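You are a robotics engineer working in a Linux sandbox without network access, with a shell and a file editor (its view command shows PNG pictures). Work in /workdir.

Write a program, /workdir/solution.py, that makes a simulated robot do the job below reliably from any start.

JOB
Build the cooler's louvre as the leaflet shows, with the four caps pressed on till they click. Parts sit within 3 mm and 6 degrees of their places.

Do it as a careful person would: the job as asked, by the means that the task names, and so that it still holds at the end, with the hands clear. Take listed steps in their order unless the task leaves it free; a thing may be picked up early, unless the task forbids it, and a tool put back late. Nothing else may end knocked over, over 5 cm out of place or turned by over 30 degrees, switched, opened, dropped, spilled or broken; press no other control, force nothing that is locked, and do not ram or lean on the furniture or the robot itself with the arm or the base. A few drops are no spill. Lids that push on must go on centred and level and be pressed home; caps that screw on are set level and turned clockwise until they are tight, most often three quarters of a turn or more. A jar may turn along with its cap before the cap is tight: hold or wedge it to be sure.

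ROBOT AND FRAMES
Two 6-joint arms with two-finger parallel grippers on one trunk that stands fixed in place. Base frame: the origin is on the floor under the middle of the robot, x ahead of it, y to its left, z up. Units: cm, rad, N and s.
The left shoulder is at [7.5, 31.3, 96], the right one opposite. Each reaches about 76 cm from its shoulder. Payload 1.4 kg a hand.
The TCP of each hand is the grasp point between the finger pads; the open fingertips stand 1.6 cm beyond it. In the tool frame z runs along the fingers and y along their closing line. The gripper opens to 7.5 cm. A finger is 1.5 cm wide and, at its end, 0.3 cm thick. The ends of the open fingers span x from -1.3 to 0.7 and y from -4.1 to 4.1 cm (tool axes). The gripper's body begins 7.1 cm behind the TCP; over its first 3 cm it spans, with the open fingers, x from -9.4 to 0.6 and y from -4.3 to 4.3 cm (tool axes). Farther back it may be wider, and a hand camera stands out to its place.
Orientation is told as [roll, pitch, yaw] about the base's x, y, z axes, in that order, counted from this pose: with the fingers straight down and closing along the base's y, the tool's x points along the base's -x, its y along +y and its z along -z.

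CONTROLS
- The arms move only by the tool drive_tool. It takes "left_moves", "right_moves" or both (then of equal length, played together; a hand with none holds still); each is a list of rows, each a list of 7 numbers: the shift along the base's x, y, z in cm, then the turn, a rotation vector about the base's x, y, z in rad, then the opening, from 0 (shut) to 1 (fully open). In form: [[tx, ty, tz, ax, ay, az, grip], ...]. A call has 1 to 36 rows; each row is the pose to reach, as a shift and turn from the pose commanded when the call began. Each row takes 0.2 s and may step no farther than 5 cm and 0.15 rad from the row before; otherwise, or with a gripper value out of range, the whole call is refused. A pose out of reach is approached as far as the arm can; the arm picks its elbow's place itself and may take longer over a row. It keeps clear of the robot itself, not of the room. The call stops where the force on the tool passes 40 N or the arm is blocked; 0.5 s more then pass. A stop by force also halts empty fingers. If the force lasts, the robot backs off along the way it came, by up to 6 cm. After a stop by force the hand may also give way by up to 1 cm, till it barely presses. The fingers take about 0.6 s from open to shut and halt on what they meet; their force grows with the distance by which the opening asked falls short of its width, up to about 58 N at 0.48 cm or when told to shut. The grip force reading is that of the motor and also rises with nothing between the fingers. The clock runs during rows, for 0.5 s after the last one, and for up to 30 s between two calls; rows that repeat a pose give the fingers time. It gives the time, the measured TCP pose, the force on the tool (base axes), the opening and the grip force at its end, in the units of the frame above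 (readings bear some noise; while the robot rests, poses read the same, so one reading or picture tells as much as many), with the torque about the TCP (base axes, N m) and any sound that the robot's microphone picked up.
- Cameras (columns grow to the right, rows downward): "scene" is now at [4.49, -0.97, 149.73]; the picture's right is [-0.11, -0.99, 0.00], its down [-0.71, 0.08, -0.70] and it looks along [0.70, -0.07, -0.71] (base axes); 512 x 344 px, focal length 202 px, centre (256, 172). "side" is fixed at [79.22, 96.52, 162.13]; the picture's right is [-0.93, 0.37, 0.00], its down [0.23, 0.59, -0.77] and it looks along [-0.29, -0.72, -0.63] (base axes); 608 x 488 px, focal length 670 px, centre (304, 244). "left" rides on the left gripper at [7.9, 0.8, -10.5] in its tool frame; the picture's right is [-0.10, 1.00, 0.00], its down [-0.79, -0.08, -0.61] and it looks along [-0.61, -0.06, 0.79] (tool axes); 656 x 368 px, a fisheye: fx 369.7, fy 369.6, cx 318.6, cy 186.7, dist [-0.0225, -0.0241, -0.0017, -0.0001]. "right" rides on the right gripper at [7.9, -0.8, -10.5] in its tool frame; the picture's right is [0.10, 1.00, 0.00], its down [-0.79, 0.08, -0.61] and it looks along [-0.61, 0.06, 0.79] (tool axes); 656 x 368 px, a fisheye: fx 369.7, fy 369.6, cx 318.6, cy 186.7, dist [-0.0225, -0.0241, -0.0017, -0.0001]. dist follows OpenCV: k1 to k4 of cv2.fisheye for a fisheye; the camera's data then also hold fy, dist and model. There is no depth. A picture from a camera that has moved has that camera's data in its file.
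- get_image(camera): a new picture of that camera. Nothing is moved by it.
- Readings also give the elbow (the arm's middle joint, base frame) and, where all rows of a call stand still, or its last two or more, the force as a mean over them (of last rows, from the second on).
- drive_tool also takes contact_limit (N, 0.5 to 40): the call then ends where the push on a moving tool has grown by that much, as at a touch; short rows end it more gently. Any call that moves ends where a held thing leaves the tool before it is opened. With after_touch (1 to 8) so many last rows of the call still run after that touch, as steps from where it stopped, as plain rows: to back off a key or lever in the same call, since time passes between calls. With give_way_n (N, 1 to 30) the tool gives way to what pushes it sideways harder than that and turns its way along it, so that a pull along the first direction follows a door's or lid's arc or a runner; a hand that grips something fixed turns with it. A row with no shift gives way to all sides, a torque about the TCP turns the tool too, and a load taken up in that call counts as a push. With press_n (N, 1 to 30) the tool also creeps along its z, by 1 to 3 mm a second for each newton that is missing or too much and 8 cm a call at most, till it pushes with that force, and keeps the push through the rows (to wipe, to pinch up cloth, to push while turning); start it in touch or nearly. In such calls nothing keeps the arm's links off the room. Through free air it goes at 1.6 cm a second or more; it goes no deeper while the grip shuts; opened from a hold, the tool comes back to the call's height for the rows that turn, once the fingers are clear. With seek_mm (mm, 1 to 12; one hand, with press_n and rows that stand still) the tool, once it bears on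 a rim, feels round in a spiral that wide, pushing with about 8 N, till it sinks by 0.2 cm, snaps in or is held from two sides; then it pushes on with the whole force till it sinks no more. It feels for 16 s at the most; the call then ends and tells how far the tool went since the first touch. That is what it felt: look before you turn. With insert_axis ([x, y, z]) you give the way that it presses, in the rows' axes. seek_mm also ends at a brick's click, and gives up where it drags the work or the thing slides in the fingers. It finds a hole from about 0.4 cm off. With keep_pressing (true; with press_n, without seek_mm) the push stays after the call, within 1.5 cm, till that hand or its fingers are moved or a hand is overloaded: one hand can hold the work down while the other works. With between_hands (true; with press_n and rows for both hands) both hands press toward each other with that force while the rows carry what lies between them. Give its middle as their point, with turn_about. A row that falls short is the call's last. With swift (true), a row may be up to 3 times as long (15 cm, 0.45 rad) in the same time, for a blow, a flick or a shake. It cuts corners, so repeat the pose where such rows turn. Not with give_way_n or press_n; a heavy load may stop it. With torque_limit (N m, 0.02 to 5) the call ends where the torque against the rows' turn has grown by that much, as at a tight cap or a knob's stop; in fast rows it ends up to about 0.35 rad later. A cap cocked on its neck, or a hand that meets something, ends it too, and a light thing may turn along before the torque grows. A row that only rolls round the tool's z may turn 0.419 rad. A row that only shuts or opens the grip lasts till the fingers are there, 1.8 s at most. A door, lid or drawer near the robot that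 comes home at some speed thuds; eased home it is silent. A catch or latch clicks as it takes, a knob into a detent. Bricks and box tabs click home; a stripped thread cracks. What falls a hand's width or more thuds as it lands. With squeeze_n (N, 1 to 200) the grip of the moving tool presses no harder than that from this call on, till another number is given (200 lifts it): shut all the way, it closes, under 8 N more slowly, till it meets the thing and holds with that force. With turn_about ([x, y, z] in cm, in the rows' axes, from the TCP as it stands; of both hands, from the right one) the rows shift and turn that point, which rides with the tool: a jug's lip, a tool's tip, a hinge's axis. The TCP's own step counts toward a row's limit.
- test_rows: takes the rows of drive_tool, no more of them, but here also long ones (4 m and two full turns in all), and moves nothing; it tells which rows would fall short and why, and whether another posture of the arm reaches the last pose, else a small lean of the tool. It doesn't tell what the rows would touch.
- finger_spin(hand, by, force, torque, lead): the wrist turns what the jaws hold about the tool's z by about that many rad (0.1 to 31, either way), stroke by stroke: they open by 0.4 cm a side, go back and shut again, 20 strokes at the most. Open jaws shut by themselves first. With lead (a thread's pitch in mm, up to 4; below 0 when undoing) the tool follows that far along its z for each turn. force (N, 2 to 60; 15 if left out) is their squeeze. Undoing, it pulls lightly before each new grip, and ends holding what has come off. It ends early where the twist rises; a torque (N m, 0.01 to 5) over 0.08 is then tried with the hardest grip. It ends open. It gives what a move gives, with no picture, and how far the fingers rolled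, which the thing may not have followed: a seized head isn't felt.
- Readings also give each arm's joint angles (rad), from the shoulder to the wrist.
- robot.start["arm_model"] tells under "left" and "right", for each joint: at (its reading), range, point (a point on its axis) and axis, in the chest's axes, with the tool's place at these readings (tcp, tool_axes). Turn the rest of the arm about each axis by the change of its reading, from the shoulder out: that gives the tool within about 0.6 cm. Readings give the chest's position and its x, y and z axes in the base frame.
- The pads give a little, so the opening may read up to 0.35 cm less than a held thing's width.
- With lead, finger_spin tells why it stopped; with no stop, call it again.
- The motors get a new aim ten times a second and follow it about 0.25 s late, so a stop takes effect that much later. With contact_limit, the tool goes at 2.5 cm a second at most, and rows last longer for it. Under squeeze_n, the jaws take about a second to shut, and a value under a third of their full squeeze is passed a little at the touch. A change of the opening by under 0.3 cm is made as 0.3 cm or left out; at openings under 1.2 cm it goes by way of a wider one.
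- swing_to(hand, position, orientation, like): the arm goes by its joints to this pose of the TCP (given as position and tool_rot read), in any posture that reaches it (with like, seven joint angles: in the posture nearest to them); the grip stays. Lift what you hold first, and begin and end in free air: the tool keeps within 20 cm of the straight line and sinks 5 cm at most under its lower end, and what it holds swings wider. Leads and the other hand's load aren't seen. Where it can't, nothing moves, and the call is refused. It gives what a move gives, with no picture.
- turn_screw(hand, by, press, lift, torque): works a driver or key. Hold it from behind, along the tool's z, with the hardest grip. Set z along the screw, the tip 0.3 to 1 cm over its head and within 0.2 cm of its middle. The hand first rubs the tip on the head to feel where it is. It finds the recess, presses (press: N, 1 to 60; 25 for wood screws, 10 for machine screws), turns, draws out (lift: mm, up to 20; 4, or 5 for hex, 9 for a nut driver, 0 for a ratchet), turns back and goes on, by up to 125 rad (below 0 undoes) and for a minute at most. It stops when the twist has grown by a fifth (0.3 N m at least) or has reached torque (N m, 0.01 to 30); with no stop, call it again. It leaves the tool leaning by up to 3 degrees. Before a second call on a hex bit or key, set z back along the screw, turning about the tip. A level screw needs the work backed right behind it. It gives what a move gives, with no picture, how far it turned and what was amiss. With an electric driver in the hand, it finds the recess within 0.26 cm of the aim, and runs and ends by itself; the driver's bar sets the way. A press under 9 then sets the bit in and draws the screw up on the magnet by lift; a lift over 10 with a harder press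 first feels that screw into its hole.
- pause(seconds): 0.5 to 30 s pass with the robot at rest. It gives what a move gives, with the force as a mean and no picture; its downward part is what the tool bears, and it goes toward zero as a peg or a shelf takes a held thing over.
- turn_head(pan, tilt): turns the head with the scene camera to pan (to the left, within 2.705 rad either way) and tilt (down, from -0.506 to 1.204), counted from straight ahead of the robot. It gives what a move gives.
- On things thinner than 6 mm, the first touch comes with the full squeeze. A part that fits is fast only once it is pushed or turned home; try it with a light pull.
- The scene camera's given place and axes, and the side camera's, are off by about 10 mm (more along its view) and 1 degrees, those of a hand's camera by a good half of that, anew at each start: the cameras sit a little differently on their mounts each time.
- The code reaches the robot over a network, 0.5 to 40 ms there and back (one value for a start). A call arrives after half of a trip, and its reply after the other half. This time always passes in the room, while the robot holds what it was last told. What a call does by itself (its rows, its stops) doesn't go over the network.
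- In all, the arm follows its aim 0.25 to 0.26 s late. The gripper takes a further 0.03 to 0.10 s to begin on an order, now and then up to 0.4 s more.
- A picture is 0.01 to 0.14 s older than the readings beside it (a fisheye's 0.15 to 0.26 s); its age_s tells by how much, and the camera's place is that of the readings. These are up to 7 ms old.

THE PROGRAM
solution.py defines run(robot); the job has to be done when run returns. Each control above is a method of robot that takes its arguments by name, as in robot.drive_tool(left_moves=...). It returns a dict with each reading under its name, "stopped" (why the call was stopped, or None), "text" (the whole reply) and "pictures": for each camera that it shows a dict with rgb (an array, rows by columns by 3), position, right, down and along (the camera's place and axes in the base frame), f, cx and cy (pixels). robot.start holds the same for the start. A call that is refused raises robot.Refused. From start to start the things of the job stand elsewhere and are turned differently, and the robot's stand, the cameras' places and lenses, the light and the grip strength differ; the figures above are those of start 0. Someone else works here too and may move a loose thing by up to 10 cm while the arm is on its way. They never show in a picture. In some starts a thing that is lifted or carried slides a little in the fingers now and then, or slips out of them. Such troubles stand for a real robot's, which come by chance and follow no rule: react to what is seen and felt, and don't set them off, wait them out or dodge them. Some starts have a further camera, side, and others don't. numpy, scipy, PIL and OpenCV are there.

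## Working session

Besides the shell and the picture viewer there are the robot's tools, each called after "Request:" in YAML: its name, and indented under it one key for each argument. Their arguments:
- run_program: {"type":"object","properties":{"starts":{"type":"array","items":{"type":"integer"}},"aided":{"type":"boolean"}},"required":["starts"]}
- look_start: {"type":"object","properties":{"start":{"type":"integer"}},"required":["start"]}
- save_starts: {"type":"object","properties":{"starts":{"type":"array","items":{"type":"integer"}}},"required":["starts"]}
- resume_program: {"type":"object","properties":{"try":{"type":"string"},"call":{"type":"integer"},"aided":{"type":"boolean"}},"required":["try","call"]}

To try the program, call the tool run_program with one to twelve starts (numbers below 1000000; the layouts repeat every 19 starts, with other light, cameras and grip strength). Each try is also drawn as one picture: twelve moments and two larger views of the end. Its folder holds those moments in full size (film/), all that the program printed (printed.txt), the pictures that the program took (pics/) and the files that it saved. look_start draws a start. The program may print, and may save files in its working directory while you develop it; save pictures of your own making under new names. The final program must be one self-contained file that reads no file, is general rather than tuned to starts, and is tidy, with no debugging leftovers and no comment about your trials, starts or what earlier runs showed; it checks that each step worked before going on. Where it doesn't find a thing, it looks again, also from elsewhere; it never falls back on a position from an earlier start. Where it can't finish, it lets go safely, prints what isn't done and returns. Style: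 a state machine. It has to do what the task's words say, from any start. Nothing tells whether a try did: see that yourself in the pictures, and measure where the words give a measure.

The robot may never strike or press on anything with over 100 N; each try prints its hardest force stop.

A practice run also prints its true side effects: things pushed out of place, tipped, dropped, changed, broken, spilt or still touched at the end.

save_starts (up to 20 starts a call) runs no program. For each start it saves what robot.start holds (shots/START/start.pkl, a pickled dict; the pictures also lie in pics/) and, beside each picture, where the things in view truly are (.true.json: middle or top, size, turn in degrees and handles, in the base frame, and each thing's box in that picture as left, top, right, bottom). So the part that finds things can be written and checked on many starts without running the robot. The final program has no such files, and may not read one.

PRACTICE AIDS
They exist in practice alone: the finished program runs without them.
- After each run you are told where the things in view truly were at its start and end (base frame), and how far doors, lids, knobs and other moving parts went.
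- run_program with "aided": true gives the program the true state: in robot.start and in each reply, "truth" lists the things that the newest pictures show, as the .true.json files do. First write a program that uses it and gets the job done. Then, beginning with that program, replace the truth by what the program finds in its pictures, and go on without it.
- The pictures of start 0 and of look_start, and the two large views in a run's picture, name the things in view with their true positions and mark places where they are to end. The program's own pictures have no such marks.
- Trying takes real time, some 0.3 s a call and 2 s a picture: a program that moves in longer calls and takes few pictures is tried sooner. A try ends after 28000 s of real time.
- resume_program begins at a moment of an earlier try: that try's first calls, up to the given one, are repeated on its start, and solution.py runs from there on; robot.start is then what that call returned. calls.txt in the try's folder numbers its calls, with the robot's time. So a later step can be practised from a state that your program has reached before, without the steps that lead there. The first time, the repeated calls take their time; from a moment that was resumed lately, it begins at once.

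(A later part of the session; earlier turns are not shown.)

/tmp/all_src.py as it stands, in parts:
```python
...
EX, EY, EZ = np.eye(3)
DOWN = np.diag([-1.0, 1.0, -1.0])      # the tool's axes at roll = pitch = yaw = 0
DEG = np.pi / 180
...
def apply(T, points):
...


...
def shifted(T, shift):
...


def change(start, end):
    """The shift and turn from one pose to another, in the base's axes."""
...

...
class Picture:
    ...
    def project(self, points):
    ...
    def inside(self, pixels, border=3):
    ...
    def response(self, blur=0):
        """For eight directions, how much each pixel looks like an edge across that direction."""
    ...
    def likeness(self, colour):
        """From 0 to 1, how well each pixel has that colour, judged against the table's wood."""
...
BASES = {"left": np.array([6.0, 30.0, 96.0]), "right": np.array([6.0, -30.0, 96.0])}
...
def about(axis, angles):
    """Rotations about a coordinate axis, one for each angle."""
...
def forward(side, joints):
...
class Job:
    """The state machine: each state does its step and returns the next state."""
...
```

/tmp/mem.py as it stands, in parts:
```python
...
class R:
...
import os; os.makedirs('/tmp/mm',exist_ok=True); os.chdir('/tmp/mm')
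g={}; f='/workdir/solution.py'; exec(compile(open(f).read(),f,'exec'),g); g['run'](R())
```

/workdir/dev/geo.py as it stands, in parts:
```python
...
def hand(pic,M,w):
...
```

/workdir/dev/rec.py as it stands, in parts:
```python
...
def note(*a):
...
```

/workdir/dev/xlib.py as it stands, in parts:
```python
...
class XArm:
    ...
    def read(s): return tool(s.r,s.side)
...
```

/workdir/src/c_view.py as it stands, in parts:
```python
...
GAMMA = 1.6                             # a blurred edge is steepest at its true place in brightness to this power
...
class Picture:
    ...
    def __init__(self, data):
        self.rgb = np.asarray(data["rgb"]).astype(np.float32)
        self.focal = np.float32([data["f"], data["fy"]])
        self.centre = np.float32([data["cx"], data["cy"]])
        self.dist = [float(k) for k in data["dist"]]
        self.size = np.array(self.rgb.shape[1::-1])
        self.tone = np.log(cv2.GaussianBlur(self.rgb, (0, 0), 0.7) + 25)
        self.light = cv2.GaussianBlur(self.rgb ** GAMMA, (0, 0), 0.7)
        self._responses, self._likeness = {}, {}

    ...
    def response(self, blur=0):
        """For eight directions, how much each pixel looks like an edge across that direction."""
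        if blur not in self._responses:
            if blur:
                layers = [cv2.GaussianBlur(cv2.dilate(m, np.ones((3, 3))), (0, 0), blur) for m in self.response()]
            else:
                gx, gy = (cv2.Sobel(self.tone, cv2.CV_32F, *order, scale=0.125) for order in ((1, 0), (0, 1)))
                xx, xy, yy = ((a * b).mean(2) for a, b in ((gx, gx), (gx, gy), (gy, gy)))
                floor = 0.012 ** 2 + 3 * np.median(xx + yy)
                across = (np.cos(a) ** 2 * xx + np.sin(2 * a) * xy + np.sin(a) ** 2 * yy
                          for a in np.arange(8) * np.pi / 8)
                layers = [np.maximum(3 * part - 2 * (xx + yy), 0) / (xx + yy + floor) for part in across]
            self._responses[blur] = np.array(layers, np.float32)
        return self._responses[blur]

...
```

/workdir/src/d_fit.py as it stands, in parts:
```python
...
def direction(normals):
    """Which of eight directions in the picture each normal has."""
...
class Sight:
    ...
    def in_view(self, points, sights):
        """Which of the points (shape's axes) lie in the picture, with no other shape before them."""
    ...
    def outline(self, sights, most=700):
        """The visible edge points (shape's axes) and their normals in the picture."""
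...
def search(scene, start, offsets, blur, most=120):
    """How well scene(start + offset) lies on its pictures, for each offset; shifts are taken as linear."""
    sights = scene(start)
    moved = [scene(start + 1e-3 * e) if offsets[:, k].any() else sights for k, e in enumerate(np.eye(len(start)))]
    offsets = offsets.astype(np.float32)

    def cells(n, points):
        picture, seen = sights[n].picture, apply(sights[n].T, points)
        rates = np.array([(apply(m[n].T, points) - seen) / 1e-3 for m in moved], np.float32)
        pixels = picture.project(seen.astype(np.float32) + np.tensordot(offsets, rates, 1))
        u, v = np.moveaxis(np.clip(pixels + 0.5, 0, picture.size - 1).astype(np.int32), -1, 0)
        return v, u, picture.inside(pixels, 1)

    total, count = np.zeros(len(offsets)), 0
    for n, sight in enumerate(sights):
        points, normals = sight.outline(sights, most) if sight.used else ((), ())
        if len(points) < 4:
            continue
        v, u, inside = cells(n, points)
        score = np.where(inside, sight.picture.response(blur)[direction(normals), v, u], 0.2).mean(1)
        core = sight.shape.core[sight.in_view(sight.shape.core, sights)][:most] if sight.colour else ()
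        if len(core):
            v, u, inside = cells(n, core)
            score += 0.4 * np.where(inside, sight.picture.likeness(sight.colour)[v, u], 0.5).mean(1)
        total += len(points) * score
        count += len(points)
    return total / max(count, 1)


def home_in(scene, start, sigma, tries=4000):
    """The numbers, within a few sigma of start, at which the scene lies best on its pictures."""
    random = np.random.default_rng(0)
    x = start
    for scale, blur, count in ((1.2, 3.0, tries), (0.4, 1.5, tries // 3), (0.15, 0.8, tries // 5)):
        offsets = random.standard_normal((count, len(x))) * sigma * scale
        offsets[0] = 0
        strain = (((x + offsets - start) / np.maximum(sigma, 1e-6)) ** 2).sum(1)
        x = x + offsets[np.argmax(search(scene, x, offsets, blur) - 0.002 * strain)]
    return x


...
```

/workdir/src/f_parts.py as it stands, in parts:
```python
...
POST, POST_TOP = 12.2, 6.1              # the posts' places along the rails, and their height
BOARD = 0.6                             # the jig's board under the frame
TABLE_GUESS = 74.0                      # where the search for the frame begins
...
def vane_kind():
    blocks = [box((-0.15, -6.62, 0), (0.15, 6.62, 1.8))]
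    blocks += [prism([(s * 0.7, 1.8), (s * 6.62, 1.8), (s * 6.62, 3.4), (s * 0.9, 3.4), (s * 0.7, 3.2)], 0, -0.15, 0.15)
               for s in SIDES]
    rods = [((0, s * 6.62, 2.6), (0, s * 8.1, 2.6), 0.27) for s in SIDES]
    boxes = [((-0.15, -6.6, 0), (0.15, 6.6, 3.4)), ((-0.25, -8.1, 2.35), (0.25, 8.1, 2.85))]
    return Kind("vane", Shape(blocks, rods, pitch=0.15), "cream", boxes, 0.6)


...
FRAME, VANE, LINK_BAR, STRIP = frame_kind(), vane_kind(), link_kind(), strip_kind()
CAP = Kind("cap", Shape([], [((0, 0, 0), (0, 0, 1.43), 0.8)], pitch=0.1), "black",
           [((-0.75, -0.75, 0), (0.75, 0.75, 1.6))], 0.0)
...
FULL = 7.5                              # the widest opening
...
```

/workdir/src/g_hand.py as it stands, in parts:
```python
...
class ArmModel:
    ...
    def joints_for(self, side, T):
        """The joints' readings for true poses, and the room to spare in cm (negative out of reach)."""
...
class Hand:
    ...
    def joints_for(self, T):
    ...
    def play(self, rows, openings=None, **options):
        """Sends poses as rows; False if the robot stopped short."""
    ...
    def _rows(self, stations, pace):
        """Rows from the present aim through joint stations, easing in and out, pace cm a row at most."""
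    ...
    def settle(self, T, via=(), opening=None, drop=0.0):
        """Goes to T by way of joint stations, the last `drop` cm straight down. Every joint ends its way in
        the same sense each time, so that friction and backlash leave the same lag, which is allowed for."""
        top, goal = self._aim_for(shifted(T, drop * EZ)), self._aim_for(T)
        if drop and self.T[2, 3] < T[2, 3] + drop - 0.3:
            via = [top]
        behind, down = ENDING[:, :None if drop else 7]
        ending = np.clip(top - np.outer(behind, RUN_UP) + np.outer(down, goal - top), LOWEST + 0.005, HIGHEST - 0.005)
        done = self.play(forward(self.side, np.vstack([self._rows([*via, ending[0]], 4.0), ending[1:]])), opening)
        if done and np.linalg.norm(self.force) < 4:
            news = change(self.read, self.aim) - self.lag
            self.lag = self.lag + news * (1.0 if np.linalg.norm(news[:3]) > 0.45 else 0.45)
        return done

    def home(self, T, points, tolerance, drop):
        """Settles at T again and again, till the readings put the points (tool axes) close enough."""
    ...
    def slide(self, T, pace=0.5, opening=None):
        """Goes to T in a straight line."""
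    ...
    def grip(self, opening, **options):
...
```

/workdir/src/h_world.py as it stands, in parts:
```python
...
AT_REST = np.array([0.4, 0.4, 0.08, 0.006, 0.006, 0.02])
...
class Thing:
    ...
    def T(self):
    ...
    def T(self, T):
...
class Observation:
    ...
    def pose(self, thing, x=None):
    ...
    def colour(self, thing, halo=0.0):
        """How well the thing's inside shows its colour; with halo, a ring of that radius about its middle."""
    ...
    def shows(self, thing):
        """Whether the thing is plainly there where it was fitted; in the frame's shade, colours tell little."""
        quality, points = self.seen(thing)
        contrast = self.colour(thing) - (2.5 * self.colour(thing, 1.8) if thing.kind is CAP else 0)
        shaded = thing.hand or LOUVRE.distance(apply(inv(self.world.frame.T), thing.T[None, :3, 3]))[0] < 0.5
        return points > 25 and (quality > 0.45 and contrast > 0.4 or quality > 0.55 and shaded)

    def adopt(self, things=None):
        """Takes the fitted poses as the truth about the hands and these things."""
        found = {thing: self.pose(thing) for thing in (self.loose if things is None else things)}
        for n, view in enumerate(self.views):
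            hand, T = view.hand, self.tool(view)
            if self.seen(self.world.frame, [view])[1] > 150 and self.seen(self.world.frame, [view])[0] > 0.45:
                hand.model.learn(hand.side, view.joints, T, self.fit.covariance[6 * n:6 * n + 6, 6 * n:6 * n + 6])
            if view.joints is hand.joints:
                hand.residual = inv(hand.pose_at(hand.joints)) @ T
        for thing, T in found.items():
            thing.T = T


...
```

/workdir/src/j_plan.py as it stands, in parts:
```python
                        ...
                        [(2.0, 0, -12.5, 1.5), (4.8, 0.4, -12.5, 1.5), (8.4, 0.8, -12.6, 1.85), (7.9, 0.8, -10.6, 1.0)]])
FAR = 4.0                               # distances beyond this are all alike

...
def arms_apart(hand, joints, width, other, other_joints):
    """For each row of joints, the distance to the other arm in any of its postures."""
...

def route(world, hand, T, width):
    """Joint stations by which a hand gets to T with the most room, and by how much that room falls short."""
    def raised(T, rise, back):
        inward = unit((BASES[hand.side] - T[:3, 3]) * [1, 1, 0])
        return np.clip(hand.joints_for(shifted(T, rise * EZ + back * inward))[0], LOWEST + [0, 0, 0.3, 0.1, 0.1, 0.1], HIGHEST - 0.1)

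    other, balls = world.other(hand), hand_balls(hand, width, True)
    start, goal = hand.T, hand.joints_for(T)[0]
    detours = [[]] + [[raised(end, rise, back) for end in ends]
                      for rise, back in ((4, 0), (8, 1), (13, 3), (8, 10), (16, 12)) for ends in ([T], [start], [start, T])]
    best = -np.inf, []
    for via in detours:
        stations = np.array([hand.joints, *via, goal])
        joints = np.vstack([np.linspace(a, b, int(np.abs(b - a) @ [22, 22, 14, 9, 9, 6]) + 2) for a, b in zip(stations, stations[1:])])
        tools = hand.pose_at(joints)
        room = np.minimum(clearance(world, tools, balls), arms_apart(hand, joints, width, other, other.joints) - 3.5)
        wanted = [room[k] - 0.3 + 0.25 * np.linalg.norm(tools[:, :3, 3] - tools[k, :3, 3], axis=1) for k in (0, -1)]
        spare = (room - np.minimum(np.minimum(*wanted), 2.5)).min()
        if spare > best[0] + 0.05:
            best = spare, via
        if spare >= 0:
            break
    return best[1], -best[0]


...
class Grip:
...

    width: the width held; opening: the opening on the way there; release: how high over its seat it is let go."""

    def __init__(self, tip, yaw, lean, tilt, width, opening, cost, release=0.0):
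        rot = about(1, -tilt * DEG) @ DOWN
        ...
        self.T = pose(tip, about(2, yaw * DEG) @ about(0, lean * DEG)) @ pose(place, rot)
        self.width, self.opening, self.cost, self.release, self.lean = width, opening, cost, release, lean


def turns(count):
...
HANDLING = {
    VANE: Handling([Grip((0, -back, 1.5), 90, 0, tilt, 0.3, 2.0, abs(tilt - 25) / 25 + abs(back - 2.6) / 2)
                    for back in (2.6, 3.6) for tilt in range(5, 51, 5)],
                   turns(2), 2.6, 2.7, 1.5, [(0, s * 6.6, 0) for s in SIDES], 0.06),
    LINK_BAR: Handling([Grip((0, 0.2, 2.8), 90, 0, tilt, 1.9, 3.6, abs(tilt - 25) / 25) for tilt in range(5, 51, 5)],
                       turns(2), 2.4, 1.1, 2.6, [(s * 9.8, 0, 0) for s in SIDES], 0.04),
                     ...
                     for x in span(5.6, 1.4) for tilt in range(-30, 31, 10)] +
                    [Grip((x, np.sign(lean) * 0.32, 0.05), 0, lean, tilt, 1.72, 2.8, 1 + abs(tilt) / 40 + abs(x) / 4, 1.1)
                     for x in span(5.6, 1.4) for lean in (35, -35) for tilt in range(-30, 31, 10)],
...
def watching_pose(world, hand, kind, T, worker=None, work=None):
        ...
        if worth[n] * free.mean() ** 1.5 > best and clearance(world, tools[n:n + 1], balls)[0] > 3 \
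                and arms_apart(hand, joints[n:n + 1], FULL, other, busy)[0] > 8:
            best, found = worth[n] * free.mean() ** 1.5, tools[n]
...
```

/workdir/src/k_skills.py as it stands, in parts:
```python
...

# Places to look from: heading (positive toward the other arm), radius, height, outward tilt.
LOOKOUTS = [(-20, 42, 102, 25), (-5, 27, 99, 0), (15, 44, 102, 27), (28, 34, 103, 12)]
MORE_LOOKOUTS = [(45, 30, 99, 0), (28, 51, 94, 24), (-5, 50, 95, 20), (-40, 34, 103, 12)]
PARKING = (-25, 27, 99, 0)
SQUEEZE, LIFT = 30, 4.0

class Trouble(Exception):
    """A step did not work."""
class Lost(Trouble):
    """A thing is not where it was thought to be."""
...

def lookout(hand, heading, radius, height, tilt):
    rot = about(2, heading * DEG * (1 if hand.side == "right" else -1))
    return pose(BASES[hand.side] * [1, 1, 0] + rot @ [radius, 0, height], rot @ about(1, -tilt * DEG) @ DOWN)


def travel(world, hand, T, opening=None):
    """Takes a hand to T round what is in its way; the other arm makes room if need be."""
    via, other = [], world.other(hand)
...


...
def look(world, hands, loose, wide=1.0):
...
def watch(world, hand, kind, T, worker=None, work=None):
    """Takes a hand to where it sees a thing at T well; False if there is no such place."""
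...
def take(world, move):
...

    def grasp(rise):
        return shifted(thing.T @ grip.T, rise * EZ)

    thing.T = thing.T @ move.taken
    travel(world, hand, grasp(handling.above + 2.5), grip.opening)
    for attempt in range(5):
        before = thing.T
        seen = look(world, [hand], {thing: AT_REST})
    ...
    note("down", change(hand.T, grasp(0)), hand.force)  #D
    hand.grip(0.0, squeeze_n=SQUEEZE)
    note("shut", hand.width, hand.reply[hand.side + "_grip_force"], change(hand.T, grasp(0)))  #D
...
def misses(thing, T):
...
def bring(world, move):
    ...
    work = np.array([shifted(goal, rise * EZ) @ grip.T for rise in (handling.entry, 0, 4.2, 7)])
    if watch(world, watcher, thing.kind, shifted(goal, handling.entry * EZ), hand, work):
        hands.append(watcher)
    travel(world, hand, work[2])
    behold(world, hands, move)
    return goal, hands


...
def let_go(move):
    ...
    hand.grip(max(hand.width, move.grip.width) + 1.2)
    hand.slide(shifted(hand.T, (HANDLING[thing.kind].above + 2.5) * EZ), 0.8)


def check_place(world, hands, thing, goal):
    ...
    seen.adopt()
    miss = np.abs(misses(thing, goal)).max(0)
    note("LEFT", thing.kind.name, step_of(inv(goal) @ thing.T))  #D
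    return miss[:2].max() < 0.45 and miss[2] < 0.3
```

View /workdir/runs/016_start57/look0446.jpg

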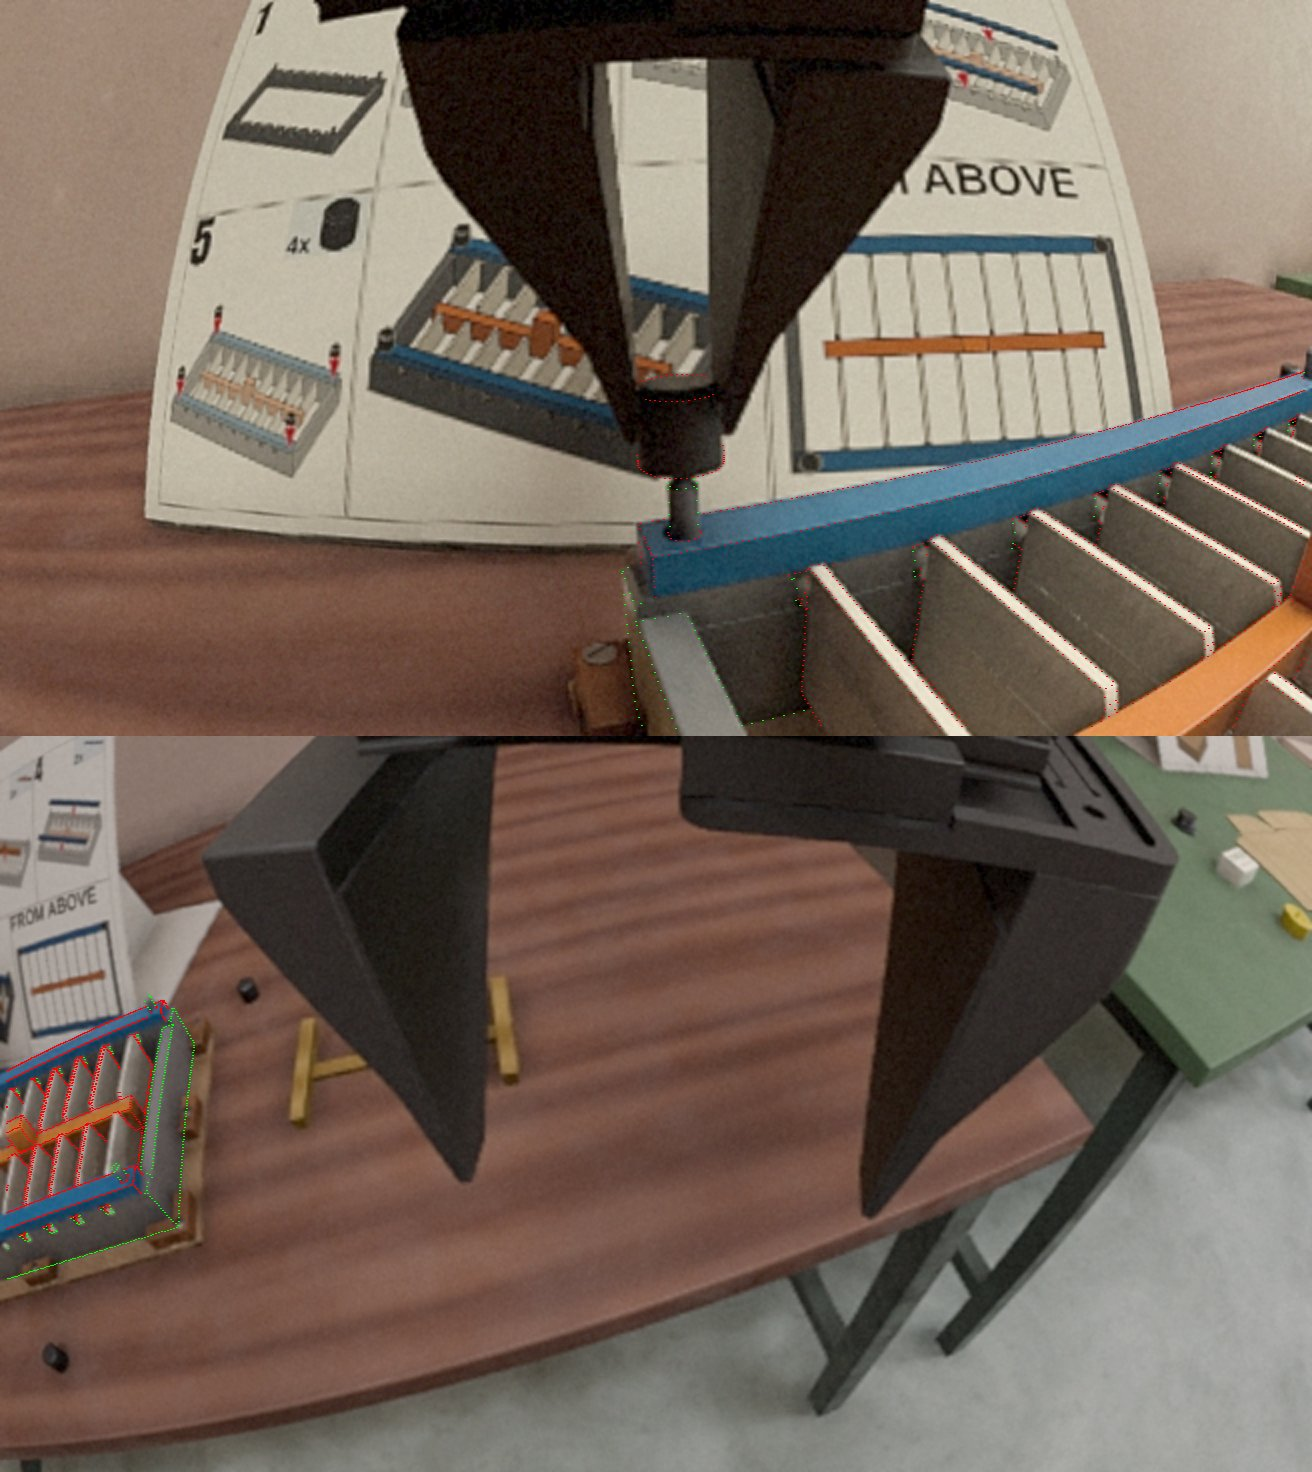

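```bash
cd /workdir && cat > dev/sub.py <<'E'
def sub(f,a,b,n=1):
    f='/workdir/'+f; s=open(f).read(); assert s.count(a)>=1,(f,a); open(f,'w').write(s.replace(a,b) if n==0 else s.replace(a,b,n))
def cut(f,a,b,new):
    """replaces from a up to (not including) b"""
    f='/workdir/'+f; s=open(f).read(); i=s.index(a); j=s.index(b,i+1) if b else len(s); open(f,'w').write(s[:i]+new+s[j:])
E
cd dev && python3 - <<'E'
from sub import *
f='src/d_fit.py'
cut(f,'''    offsets = offsets.astype(np.float32)
''','def home_in','''    batches = np.array_split(offsets.astype(np.float32), len(offsets) // 1000 + 1)

    def mean_on(n, points, layers, which, unseen):
        """For each offset, the mean of a layer for each point at the pixel where that point shows."""
        picture, seen, means = sights[n].picture, apply(sights[n].T, points), []
        rates = np.array([(apply(m[n].T, points) - seen) / 1e-3 for m in moved], np.float32)
        for batch in batches:
            pixels = picture.project(seen.astype(np.float32) + np.tensordot(batch, rates, 1))
            u, v = np.moveaxis(np.clip(pixels + 0.5, 0, np.float32(picture.size - 1)).astype(np.int32), -1, 0)
            means.append(np.where(picture.inside(pixels, 1), layers[which, v, u], unseen).mean(1))
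        return np.concatenate(means)

    total, count = np.zeros(len(offsets)), 0
    for n, sight in enumerate(sights):
        points, normals = sight.outline(sights, most) if sight.used else ((), ())
        if len(points) < 4:
            continue
        score = mean_on(n, points, sight.picture.response(blur), direction(normals), 0.2)
        core = sight.shape.core[sight.in_view(sight.shape.core, sights)][:most] if sight.colour else ()
        if len(core):
            score += 0.4 * mean_on(n, core, sight.picture.likeness(sight.colour)[None], 0, 0.5)
        total += len(points) * score
        count += len(points)
    return total / max(count, 1)


''')
f='src/h_world.py'
cut(f,'''        """Whether the thing is plainly there where it was fitted;''','    def adopt','''        """Whether the thing is plainly there where it was fitted: by edges and colour, or, as colours
        tell little in shade, by its edges alone if it was expected there."""
        quality, points = self.seen(thing)
        contrast = self.colour(thing) - (2.5 * self.colour(thing, 1.8) if thing.kind is CAP else 0)
        return points > 25 and (quality > 0.45 and contrast > 0.4 or quality > 0.55 and thing in self.world.things)

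''')
f='src/g_hand.py'
sub(f,'''        done = self.play(forward(self.side, np.vstack([self._rows([*via, ending[0]], 4.0), ending[1:]])), opening)
''','''        way = np.vstack([self.joints, self._rows([*via, ending[0]], 4.0), ending[1:]])
        done = self.play(forward(self.side, way[1:]), opening)
        if not done and (self.reply["stopped"] or "would meet" in self.reply["text"]):
            reached = np.argmin(np.linalg.norm(way - self.joints, axis=1))
            self.play(forward(self.side, self._rows(way[max(reached - 1, 0)::-1], 3.0)))
''')
sub(f,'''the same sense each time, so that friction and backlash leave the same lag, which is allowed for."""''','''the same sense each time, so that friction and backlash leave the same lag, which is allowed for.
        An arm that is blocked goes back the way it came."""''')
f='src/j_plan.py'
sub(f,'''def route(world, hand, T, width):''','''def lookout(hand, heading, radius, height, tilt):
    """A pose by its heading (positive toward the other arm), radius, height and outward tilt."""
    rot = about(2, heading * DEG * (1 if hand.side == "right" else -1))
    return pose(BASES[hand.side] * [1, 1, 0] + rot @ [radius, 0, height], rot @ about(1, -tilt * DEG) @ DOWN)


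def route(world, hand, T, width):''')
sub(f,'''FAR = 4.0  ''','''PARKING = (-25, 27, 99, 0)
FAR = 4.0  ''')
sub(f,'''    best = -np.inf, []
''','''    aside = hand.joints_for(lookout(hand, *PARKING))[0]
    detours += [[aside], [raised(start, 8, 10), aside, raised(T, 8, 10)]]
    best = -np.inf, []
''')
sub(f,'''                and arms_apart(hand, joints[n:n + 1], FULL, other, busy)[0] > 8:''','''                and arms_apart(hand, joints[n:n + 1], FULL, other, busy)[0] > 8 and route(world, hand, tools[n], FULL)[1] < 0.3:''')
sub(f,'''        self.width, self.opening, self.cost, self.release, self.lean = width, opening, cost, release, lean
''','''        self.width, self.opening, self.cost, self.release, self.lean = width, opening, cost, release, lean
        self.way = self.T[:3, :3].T @ about(2, yaw * DEG) @ [0, -np.tan(slant * DEG), 1]
''')
sub(f,"cost, release=0.0):","cost, release=0.0, slant=0.0):")
sub(f,'''how high over its seat it is let go."""''','''how high over its seat it is let go;
    way: the tool's shift, in its own axes, for each cm that it rises from the grip, at a slant from the vertical."""''')
sub(f,"1.72, 2.8, 1 + abs(tilt) / 40 + abs(x) / 4, 1.1)","1.72, 3.0, 1 + abs(tilt) / 40 + abs(x) / 4, 1.1, lean * 0.7)")
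f='src/k_skills.py'
cut(f,'def lookout','def travel','')
sub(f,"PARKING = (-25, 27, 99, 0)\n","")
sub(f,"# Places to look from: heading (positive toward the other arm), radius, height, outward tilt.\n","")
sub(f,'''        return shifted(thing.T @ grip.T, rise * EZ)
''','''        return thing.T @ grip.T @ pose(rise * grip.way)
''')
cut(f,'''    for attempt in range(5):
        before''','''    hand.grip(0.0''','''    for attempt in range(7):
        before = thing.T
        seen = look(world, [hand], {thing: AT_REST})
        if not seen.shows(thing):
            raise Lost(thing, "is not where it was")
        seen.adopt()
        for other in world.things:
            if other is not thing and isinstance(thing.place, Thing) and thing.place in (other, other.place):
                other.T = shifted(other.T, (thing.T - before)[:3, 3] * [1, 1, 0])
        miss = np.abs(change(hand.T, grasp(handling.above))) / (1 + attempt / 4)
        note("take", hand.side, thing.kind.name, change(hand.T, grasp(handling.above)))  #D
        if miss[:2].max() < 0.12 and miss[2] < 0.35 and miss[3:].max() < 0.02:
            hand.slide(grasp(0))
            note("down", change(hand.T, grasp(0)), hand.force)  #D
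            if np.linalg.norm(change(hand.T, grasp(0))[:3]) < 0.45 + 0.05 * attempt:
                break
            hand.slide(grasp(handling.above + 1), 0.8)
        hand.home(grasp(handling.above), np.zeros((1, 3)), 0.08, 1.0)
    else:
        raise Trouble(f"the fingers can't get at the {thing.kind.name}")
''')
sub(f,'''    if watch(world, watcher, thing.kind, shifted(goal, handling.entry * EZ), hand, work):
        hands.append(watcher)
    travel(world, hand, work[2])
''','''    travel(world, hand, work[2])
    if watch(world, watcher, thing.kind, shifted(goal, handling.entry * EZ), hand, work):
        hands.append(watcher)
''')
sub(f,'''    hand.slide(shifted(hand.T, (HANDLING[thing.kind].above + 2.5) * EZ), 0.8)''','''    hand.slide(hand.T @ pose((HANDLING[thing.kind].above + 2.5) * move.grip.way), 0.8)''')
sub(f,'''    miss = np.abs(misses(thing, goal)).max(0)
    note("LEFT"''','''    rests = HANDLING[thing.kind].marks + (PIN * EZ if thing.kind is VANE else 0)
    miss = np.abs(apply(thing.T, rests) - apply(goal, rests)).max(0)
    note("LEFT"''')
f='src/f_parts.py'
sub(f,"BOARD = 0.6 ","PIN = 2.6                               # the height of a vane's pins over its foot\nBOARD = 0.6 ")
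sub(f,"((0, s * 6.62, 2.6), (0, s * 8.1, 2.6), 0.27)","((0, s * 6.62, PIN), (0, s * 8.1, PIN), 0.27)")
E
cat > x8.py <<'E'

_choose=Job.choose
def _c(self):
    s=_choose(self)
    note('THINGS',*[f'{t.kind.name[0]}{t.T[:2,3]}' for t in self.world.things if t.kind not in (VANE,)])
    return self.finish if self.move and self.move.thing.kind is VANE else s
Job.choose=_c
E
cd .. && python3 build.py dev/x8.py dev/rec.py && python3 /tmp/mem.py | cut -c1-300 | head -3; sed -n 1,30p build.py
```

```text
2005 lines
base 194
1 194 2 | 10 194 2 | 18 194 2 | Not done: 8 x vane, 1 x link bar, 2 x keeper strip, 4 x cap
import sys,glob
src=''.join(open(f).read() for f in sorted(glob.glob('/workdir/src/[a-z]_*.py')))
if len(sys.argv)==1: src=''.join(l for l in src.splitlines(True) if not l.rstrip().endswith('#D'))
for f in sys.argv[1:]: src+='\n'+(open(f).read() if f.endswith('.py') else f)
open('/workdir/solution.py','w').write(src.rstrip()+'\n')
compile(src,'solution.py','exec'); print(len(src.split('\n')),'lines')
```

```bash
cd /workdir && echo "print(resource.getrusage(0).ru_maxrss//1024, time.process_time())" >> /tmp/mem.py; python3 /tmp/mem.py | tail -1
```

```text
568 21.339042386
```

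Request:
run_program:
  starts: [58,59,61,62,63,64,67,68,70,74,75]

```text
start 58: the simulator could not run this start; take another

start 59: the simulator could not run this start; take another

start 61: the simulator could not run this start; take another

start 62: the simulator could not run this start; take another

start 63: the simulator could not run this start; take another

start 64: the simulator could not run this start; take another

start 67: the simulator could not run this start; take another

start 68: the program did not end by itself; ended at 33 s after 18 calls; force stops 0; side effects: none; picture: runs/017_start68/film.png
truly, at the start (base frame, cm): vane middle [50.5, 43.1, 76.0], turned -84.0 degrees; vane middle [50.8, 40.3, 76.0], turned -84.0 degrees; vane middle [51.1, 37.6, 76.0], turned -84.0 degrees; vane middle [51.4, 34.8, 76.0], turned -84.0 degrees; vane middle [51.7, 32.0, 76.0], turned -84.0 degrees; vane middle [52.0, 29.2, 76.0], turned -84.0 degrees; vane middle [52.3, 26.4, 76.0], turned -84.0 degrees; vane middle [52.6, 23.6, 76.0], turned -84.0 degrees; link bar middle [46.2, -25.8, 75.8], turned 99.0 degrees; keeper strip middle [56.2, -34.1, 75.4], turned -85.0 degrees; keeper strip middle [61.6, -33.6, 75.4], turned -85.0 degrees; press cap middle [42.7, 3.4, 74.5], turned 2.0 degrees; press cap middle [69.8, -31.1, 74.5], turned -112.0 degrees; press cap middle [72.4, -5.1, 74.5], turned -78.0 degrees; strip rest middle [58.9, -33.9, 74.3], turned -85.0 degrees; vane stand middle [51.5, 33.4, 74.4], turned -84.0 degrees
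truly, at the end (base frame, cm): vane middle [50.5, 43.1, 76.0], turned -84.0 degrees; vane middle [50.8, 40.3, 76.0], turned -84.0 degrees; vane middle [51.1, 37.6, 76.0], turned -84.0 degrees; vane middle [51.4, 34.8, 76.0], turned -84.0 degrees; vane middle [51.7, 32.0, 76.0], turned -84.0 degrees; vane middle [52.0, 29.2, 76.0], turned -84.0 degrees; vane middle [52.3, 26.4, 76.0], turned -84.0 degrees; vane middle [52.6, 23.6, 76.0], turned -84.0 degrees; link bar middle [46.2, -25.8, 75.8], turned 99.0 degrees; keeper strip middle [56.2, -34.1, 75.4], turned -85.0 degrees; keeper strip middle [61.6, -33.6, 75.4], turned -85.0 degrees; press cap middle [42.7, 3.4, 74.5], turned 2.0 degrees; press cap middle [62.5, -15.7, 74.5], turned -48.0 degrees; press cap middle [69.8, -31.1, 74.5], turned -112.0 degrees; press cap middle [72.4, -5.1, 74.5], turned -78.0 degrees; vane stand middle [51.5, 33.4, 74.4], turned -84.0 degrees

start 70: the simulator could not run this start; take another

start 74: the simulator could not run this start; take another

start 75: the simulator could not run this start; take another
```

```bash
cd /workdir && free -m | head -2; ps aux --sort=-rss | head -4 | cut -c1-150; cat > /tmp/mem2.py <<'E'
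src=open('/tmp/mem.py').read().replace("g['run'](R())","""
import tracemalloc; tracemalloc.start()
def wrapf(n):
    f=g[n]
    def w(*a,**k):
        tracemalloc.reset_peak(); t=time.process_time(); r=f(*a,**k); print(n,[x>>20 for x in tracemalloc.get_traced_memory()],round(time.process_time()-t,1)); return r
    g[n]=w
for n in ('find_frame','anchor','Bench','find_vanes','find_loose','table_spots','seats'): wrapf(n)
g['run'](R())""").replace("g); \n","g)\n")
exec(src)
E
python3 /tmp/mem2.py | cut -c1-200
```

```text
               total        used        free      shared  buff/cache   available
Mem:            3984         323        3747          13          76        3661
USER       PID %CPU %MEM    VSZ   RSS TTY      STAT START   TIME COMMAND
root         1  1.4  0.3  72712 14328 ?        S<Ll 07:05   0:50 /process_api --firecracker-init --addr 0.0.0.0:2024 --max-ws-buffer-size 32768 --bloc
agent    16556  0.0  0.1   7112  4180 ?        R    08:02   0:00 ps aux --sort=-rss
base 194
1 194 2 | 10 194 2 | 18 194 2 | find_frame [182, 220] 1.4
find_frame [282, 320] 1.4
anchor [407, 415] 2.5
anchor [407, 415] 2.2
Bench [408, 416] 0.2
find_vanes [408, 453] 2.1
find_loose [408, 454] 3.2
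find_loose [408, 454] 1.6
find_loose [416, 423] 8.2
seats [416, 416] 0.0
Not done: 8 x vane, 1 x link bar, 2 x keeper strip, 4 x cap
569 27.353152744
```

```bash
cd /workdir/dev && python3 - <<'E'
from sub import *
f='src/c_view.py'
sub(f,"cv2.dilate(m, np.ones((3, 3)))","cv2.dilate(np.float32(m), np.ones((3, 3)))")
sub(f,"self._responses[blur] = np.array(layers, np.float32)","self._responses[blur] = np.array(layers, np.float16)")
sub(f,'''        self.rgb = np.asarray(data["rgb"]).astype(np.float32)''','''        self.rgb = np.asarray(data["rgb"])''')
sub(f,"np.log(cv2.GaussianBlur(self.rgb, (0, 0), 0.7) + 25)","np.log(cv2.GaussianBlur(np.float32(self.rgb), (0, 0), 0.7) + 25)")
sub(f,"cv2.GaussianBlur(self.rgb ** GAMMA, (0, 0), 0.7)","cv2.GaussianBlur(np.float32(self.rgb) ** GAMMA, (0, 0), 0.7)")
sub('src/d_fit.py',"layers[which, v, u], unseen).mean(1))","layers[which, v, u], np.float32(unseen)).mean(1, np.float32))")
E
cd .. && python3 build.py dev/x8.py dev/rec.py && python3 /tmp/mem2.py | tail -4; python3 -c "
import resource,solution; print(resource.getrusage(0).ru_maxrss//1024)"
```

```text
2005 lines
find_loose [248, 256] 7.9
seats [248, 248] 0.0
Not done: 8 x vane, 1 x link bar, 2 x keeper strip, 4 x cap
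408 27.133600048
83
```

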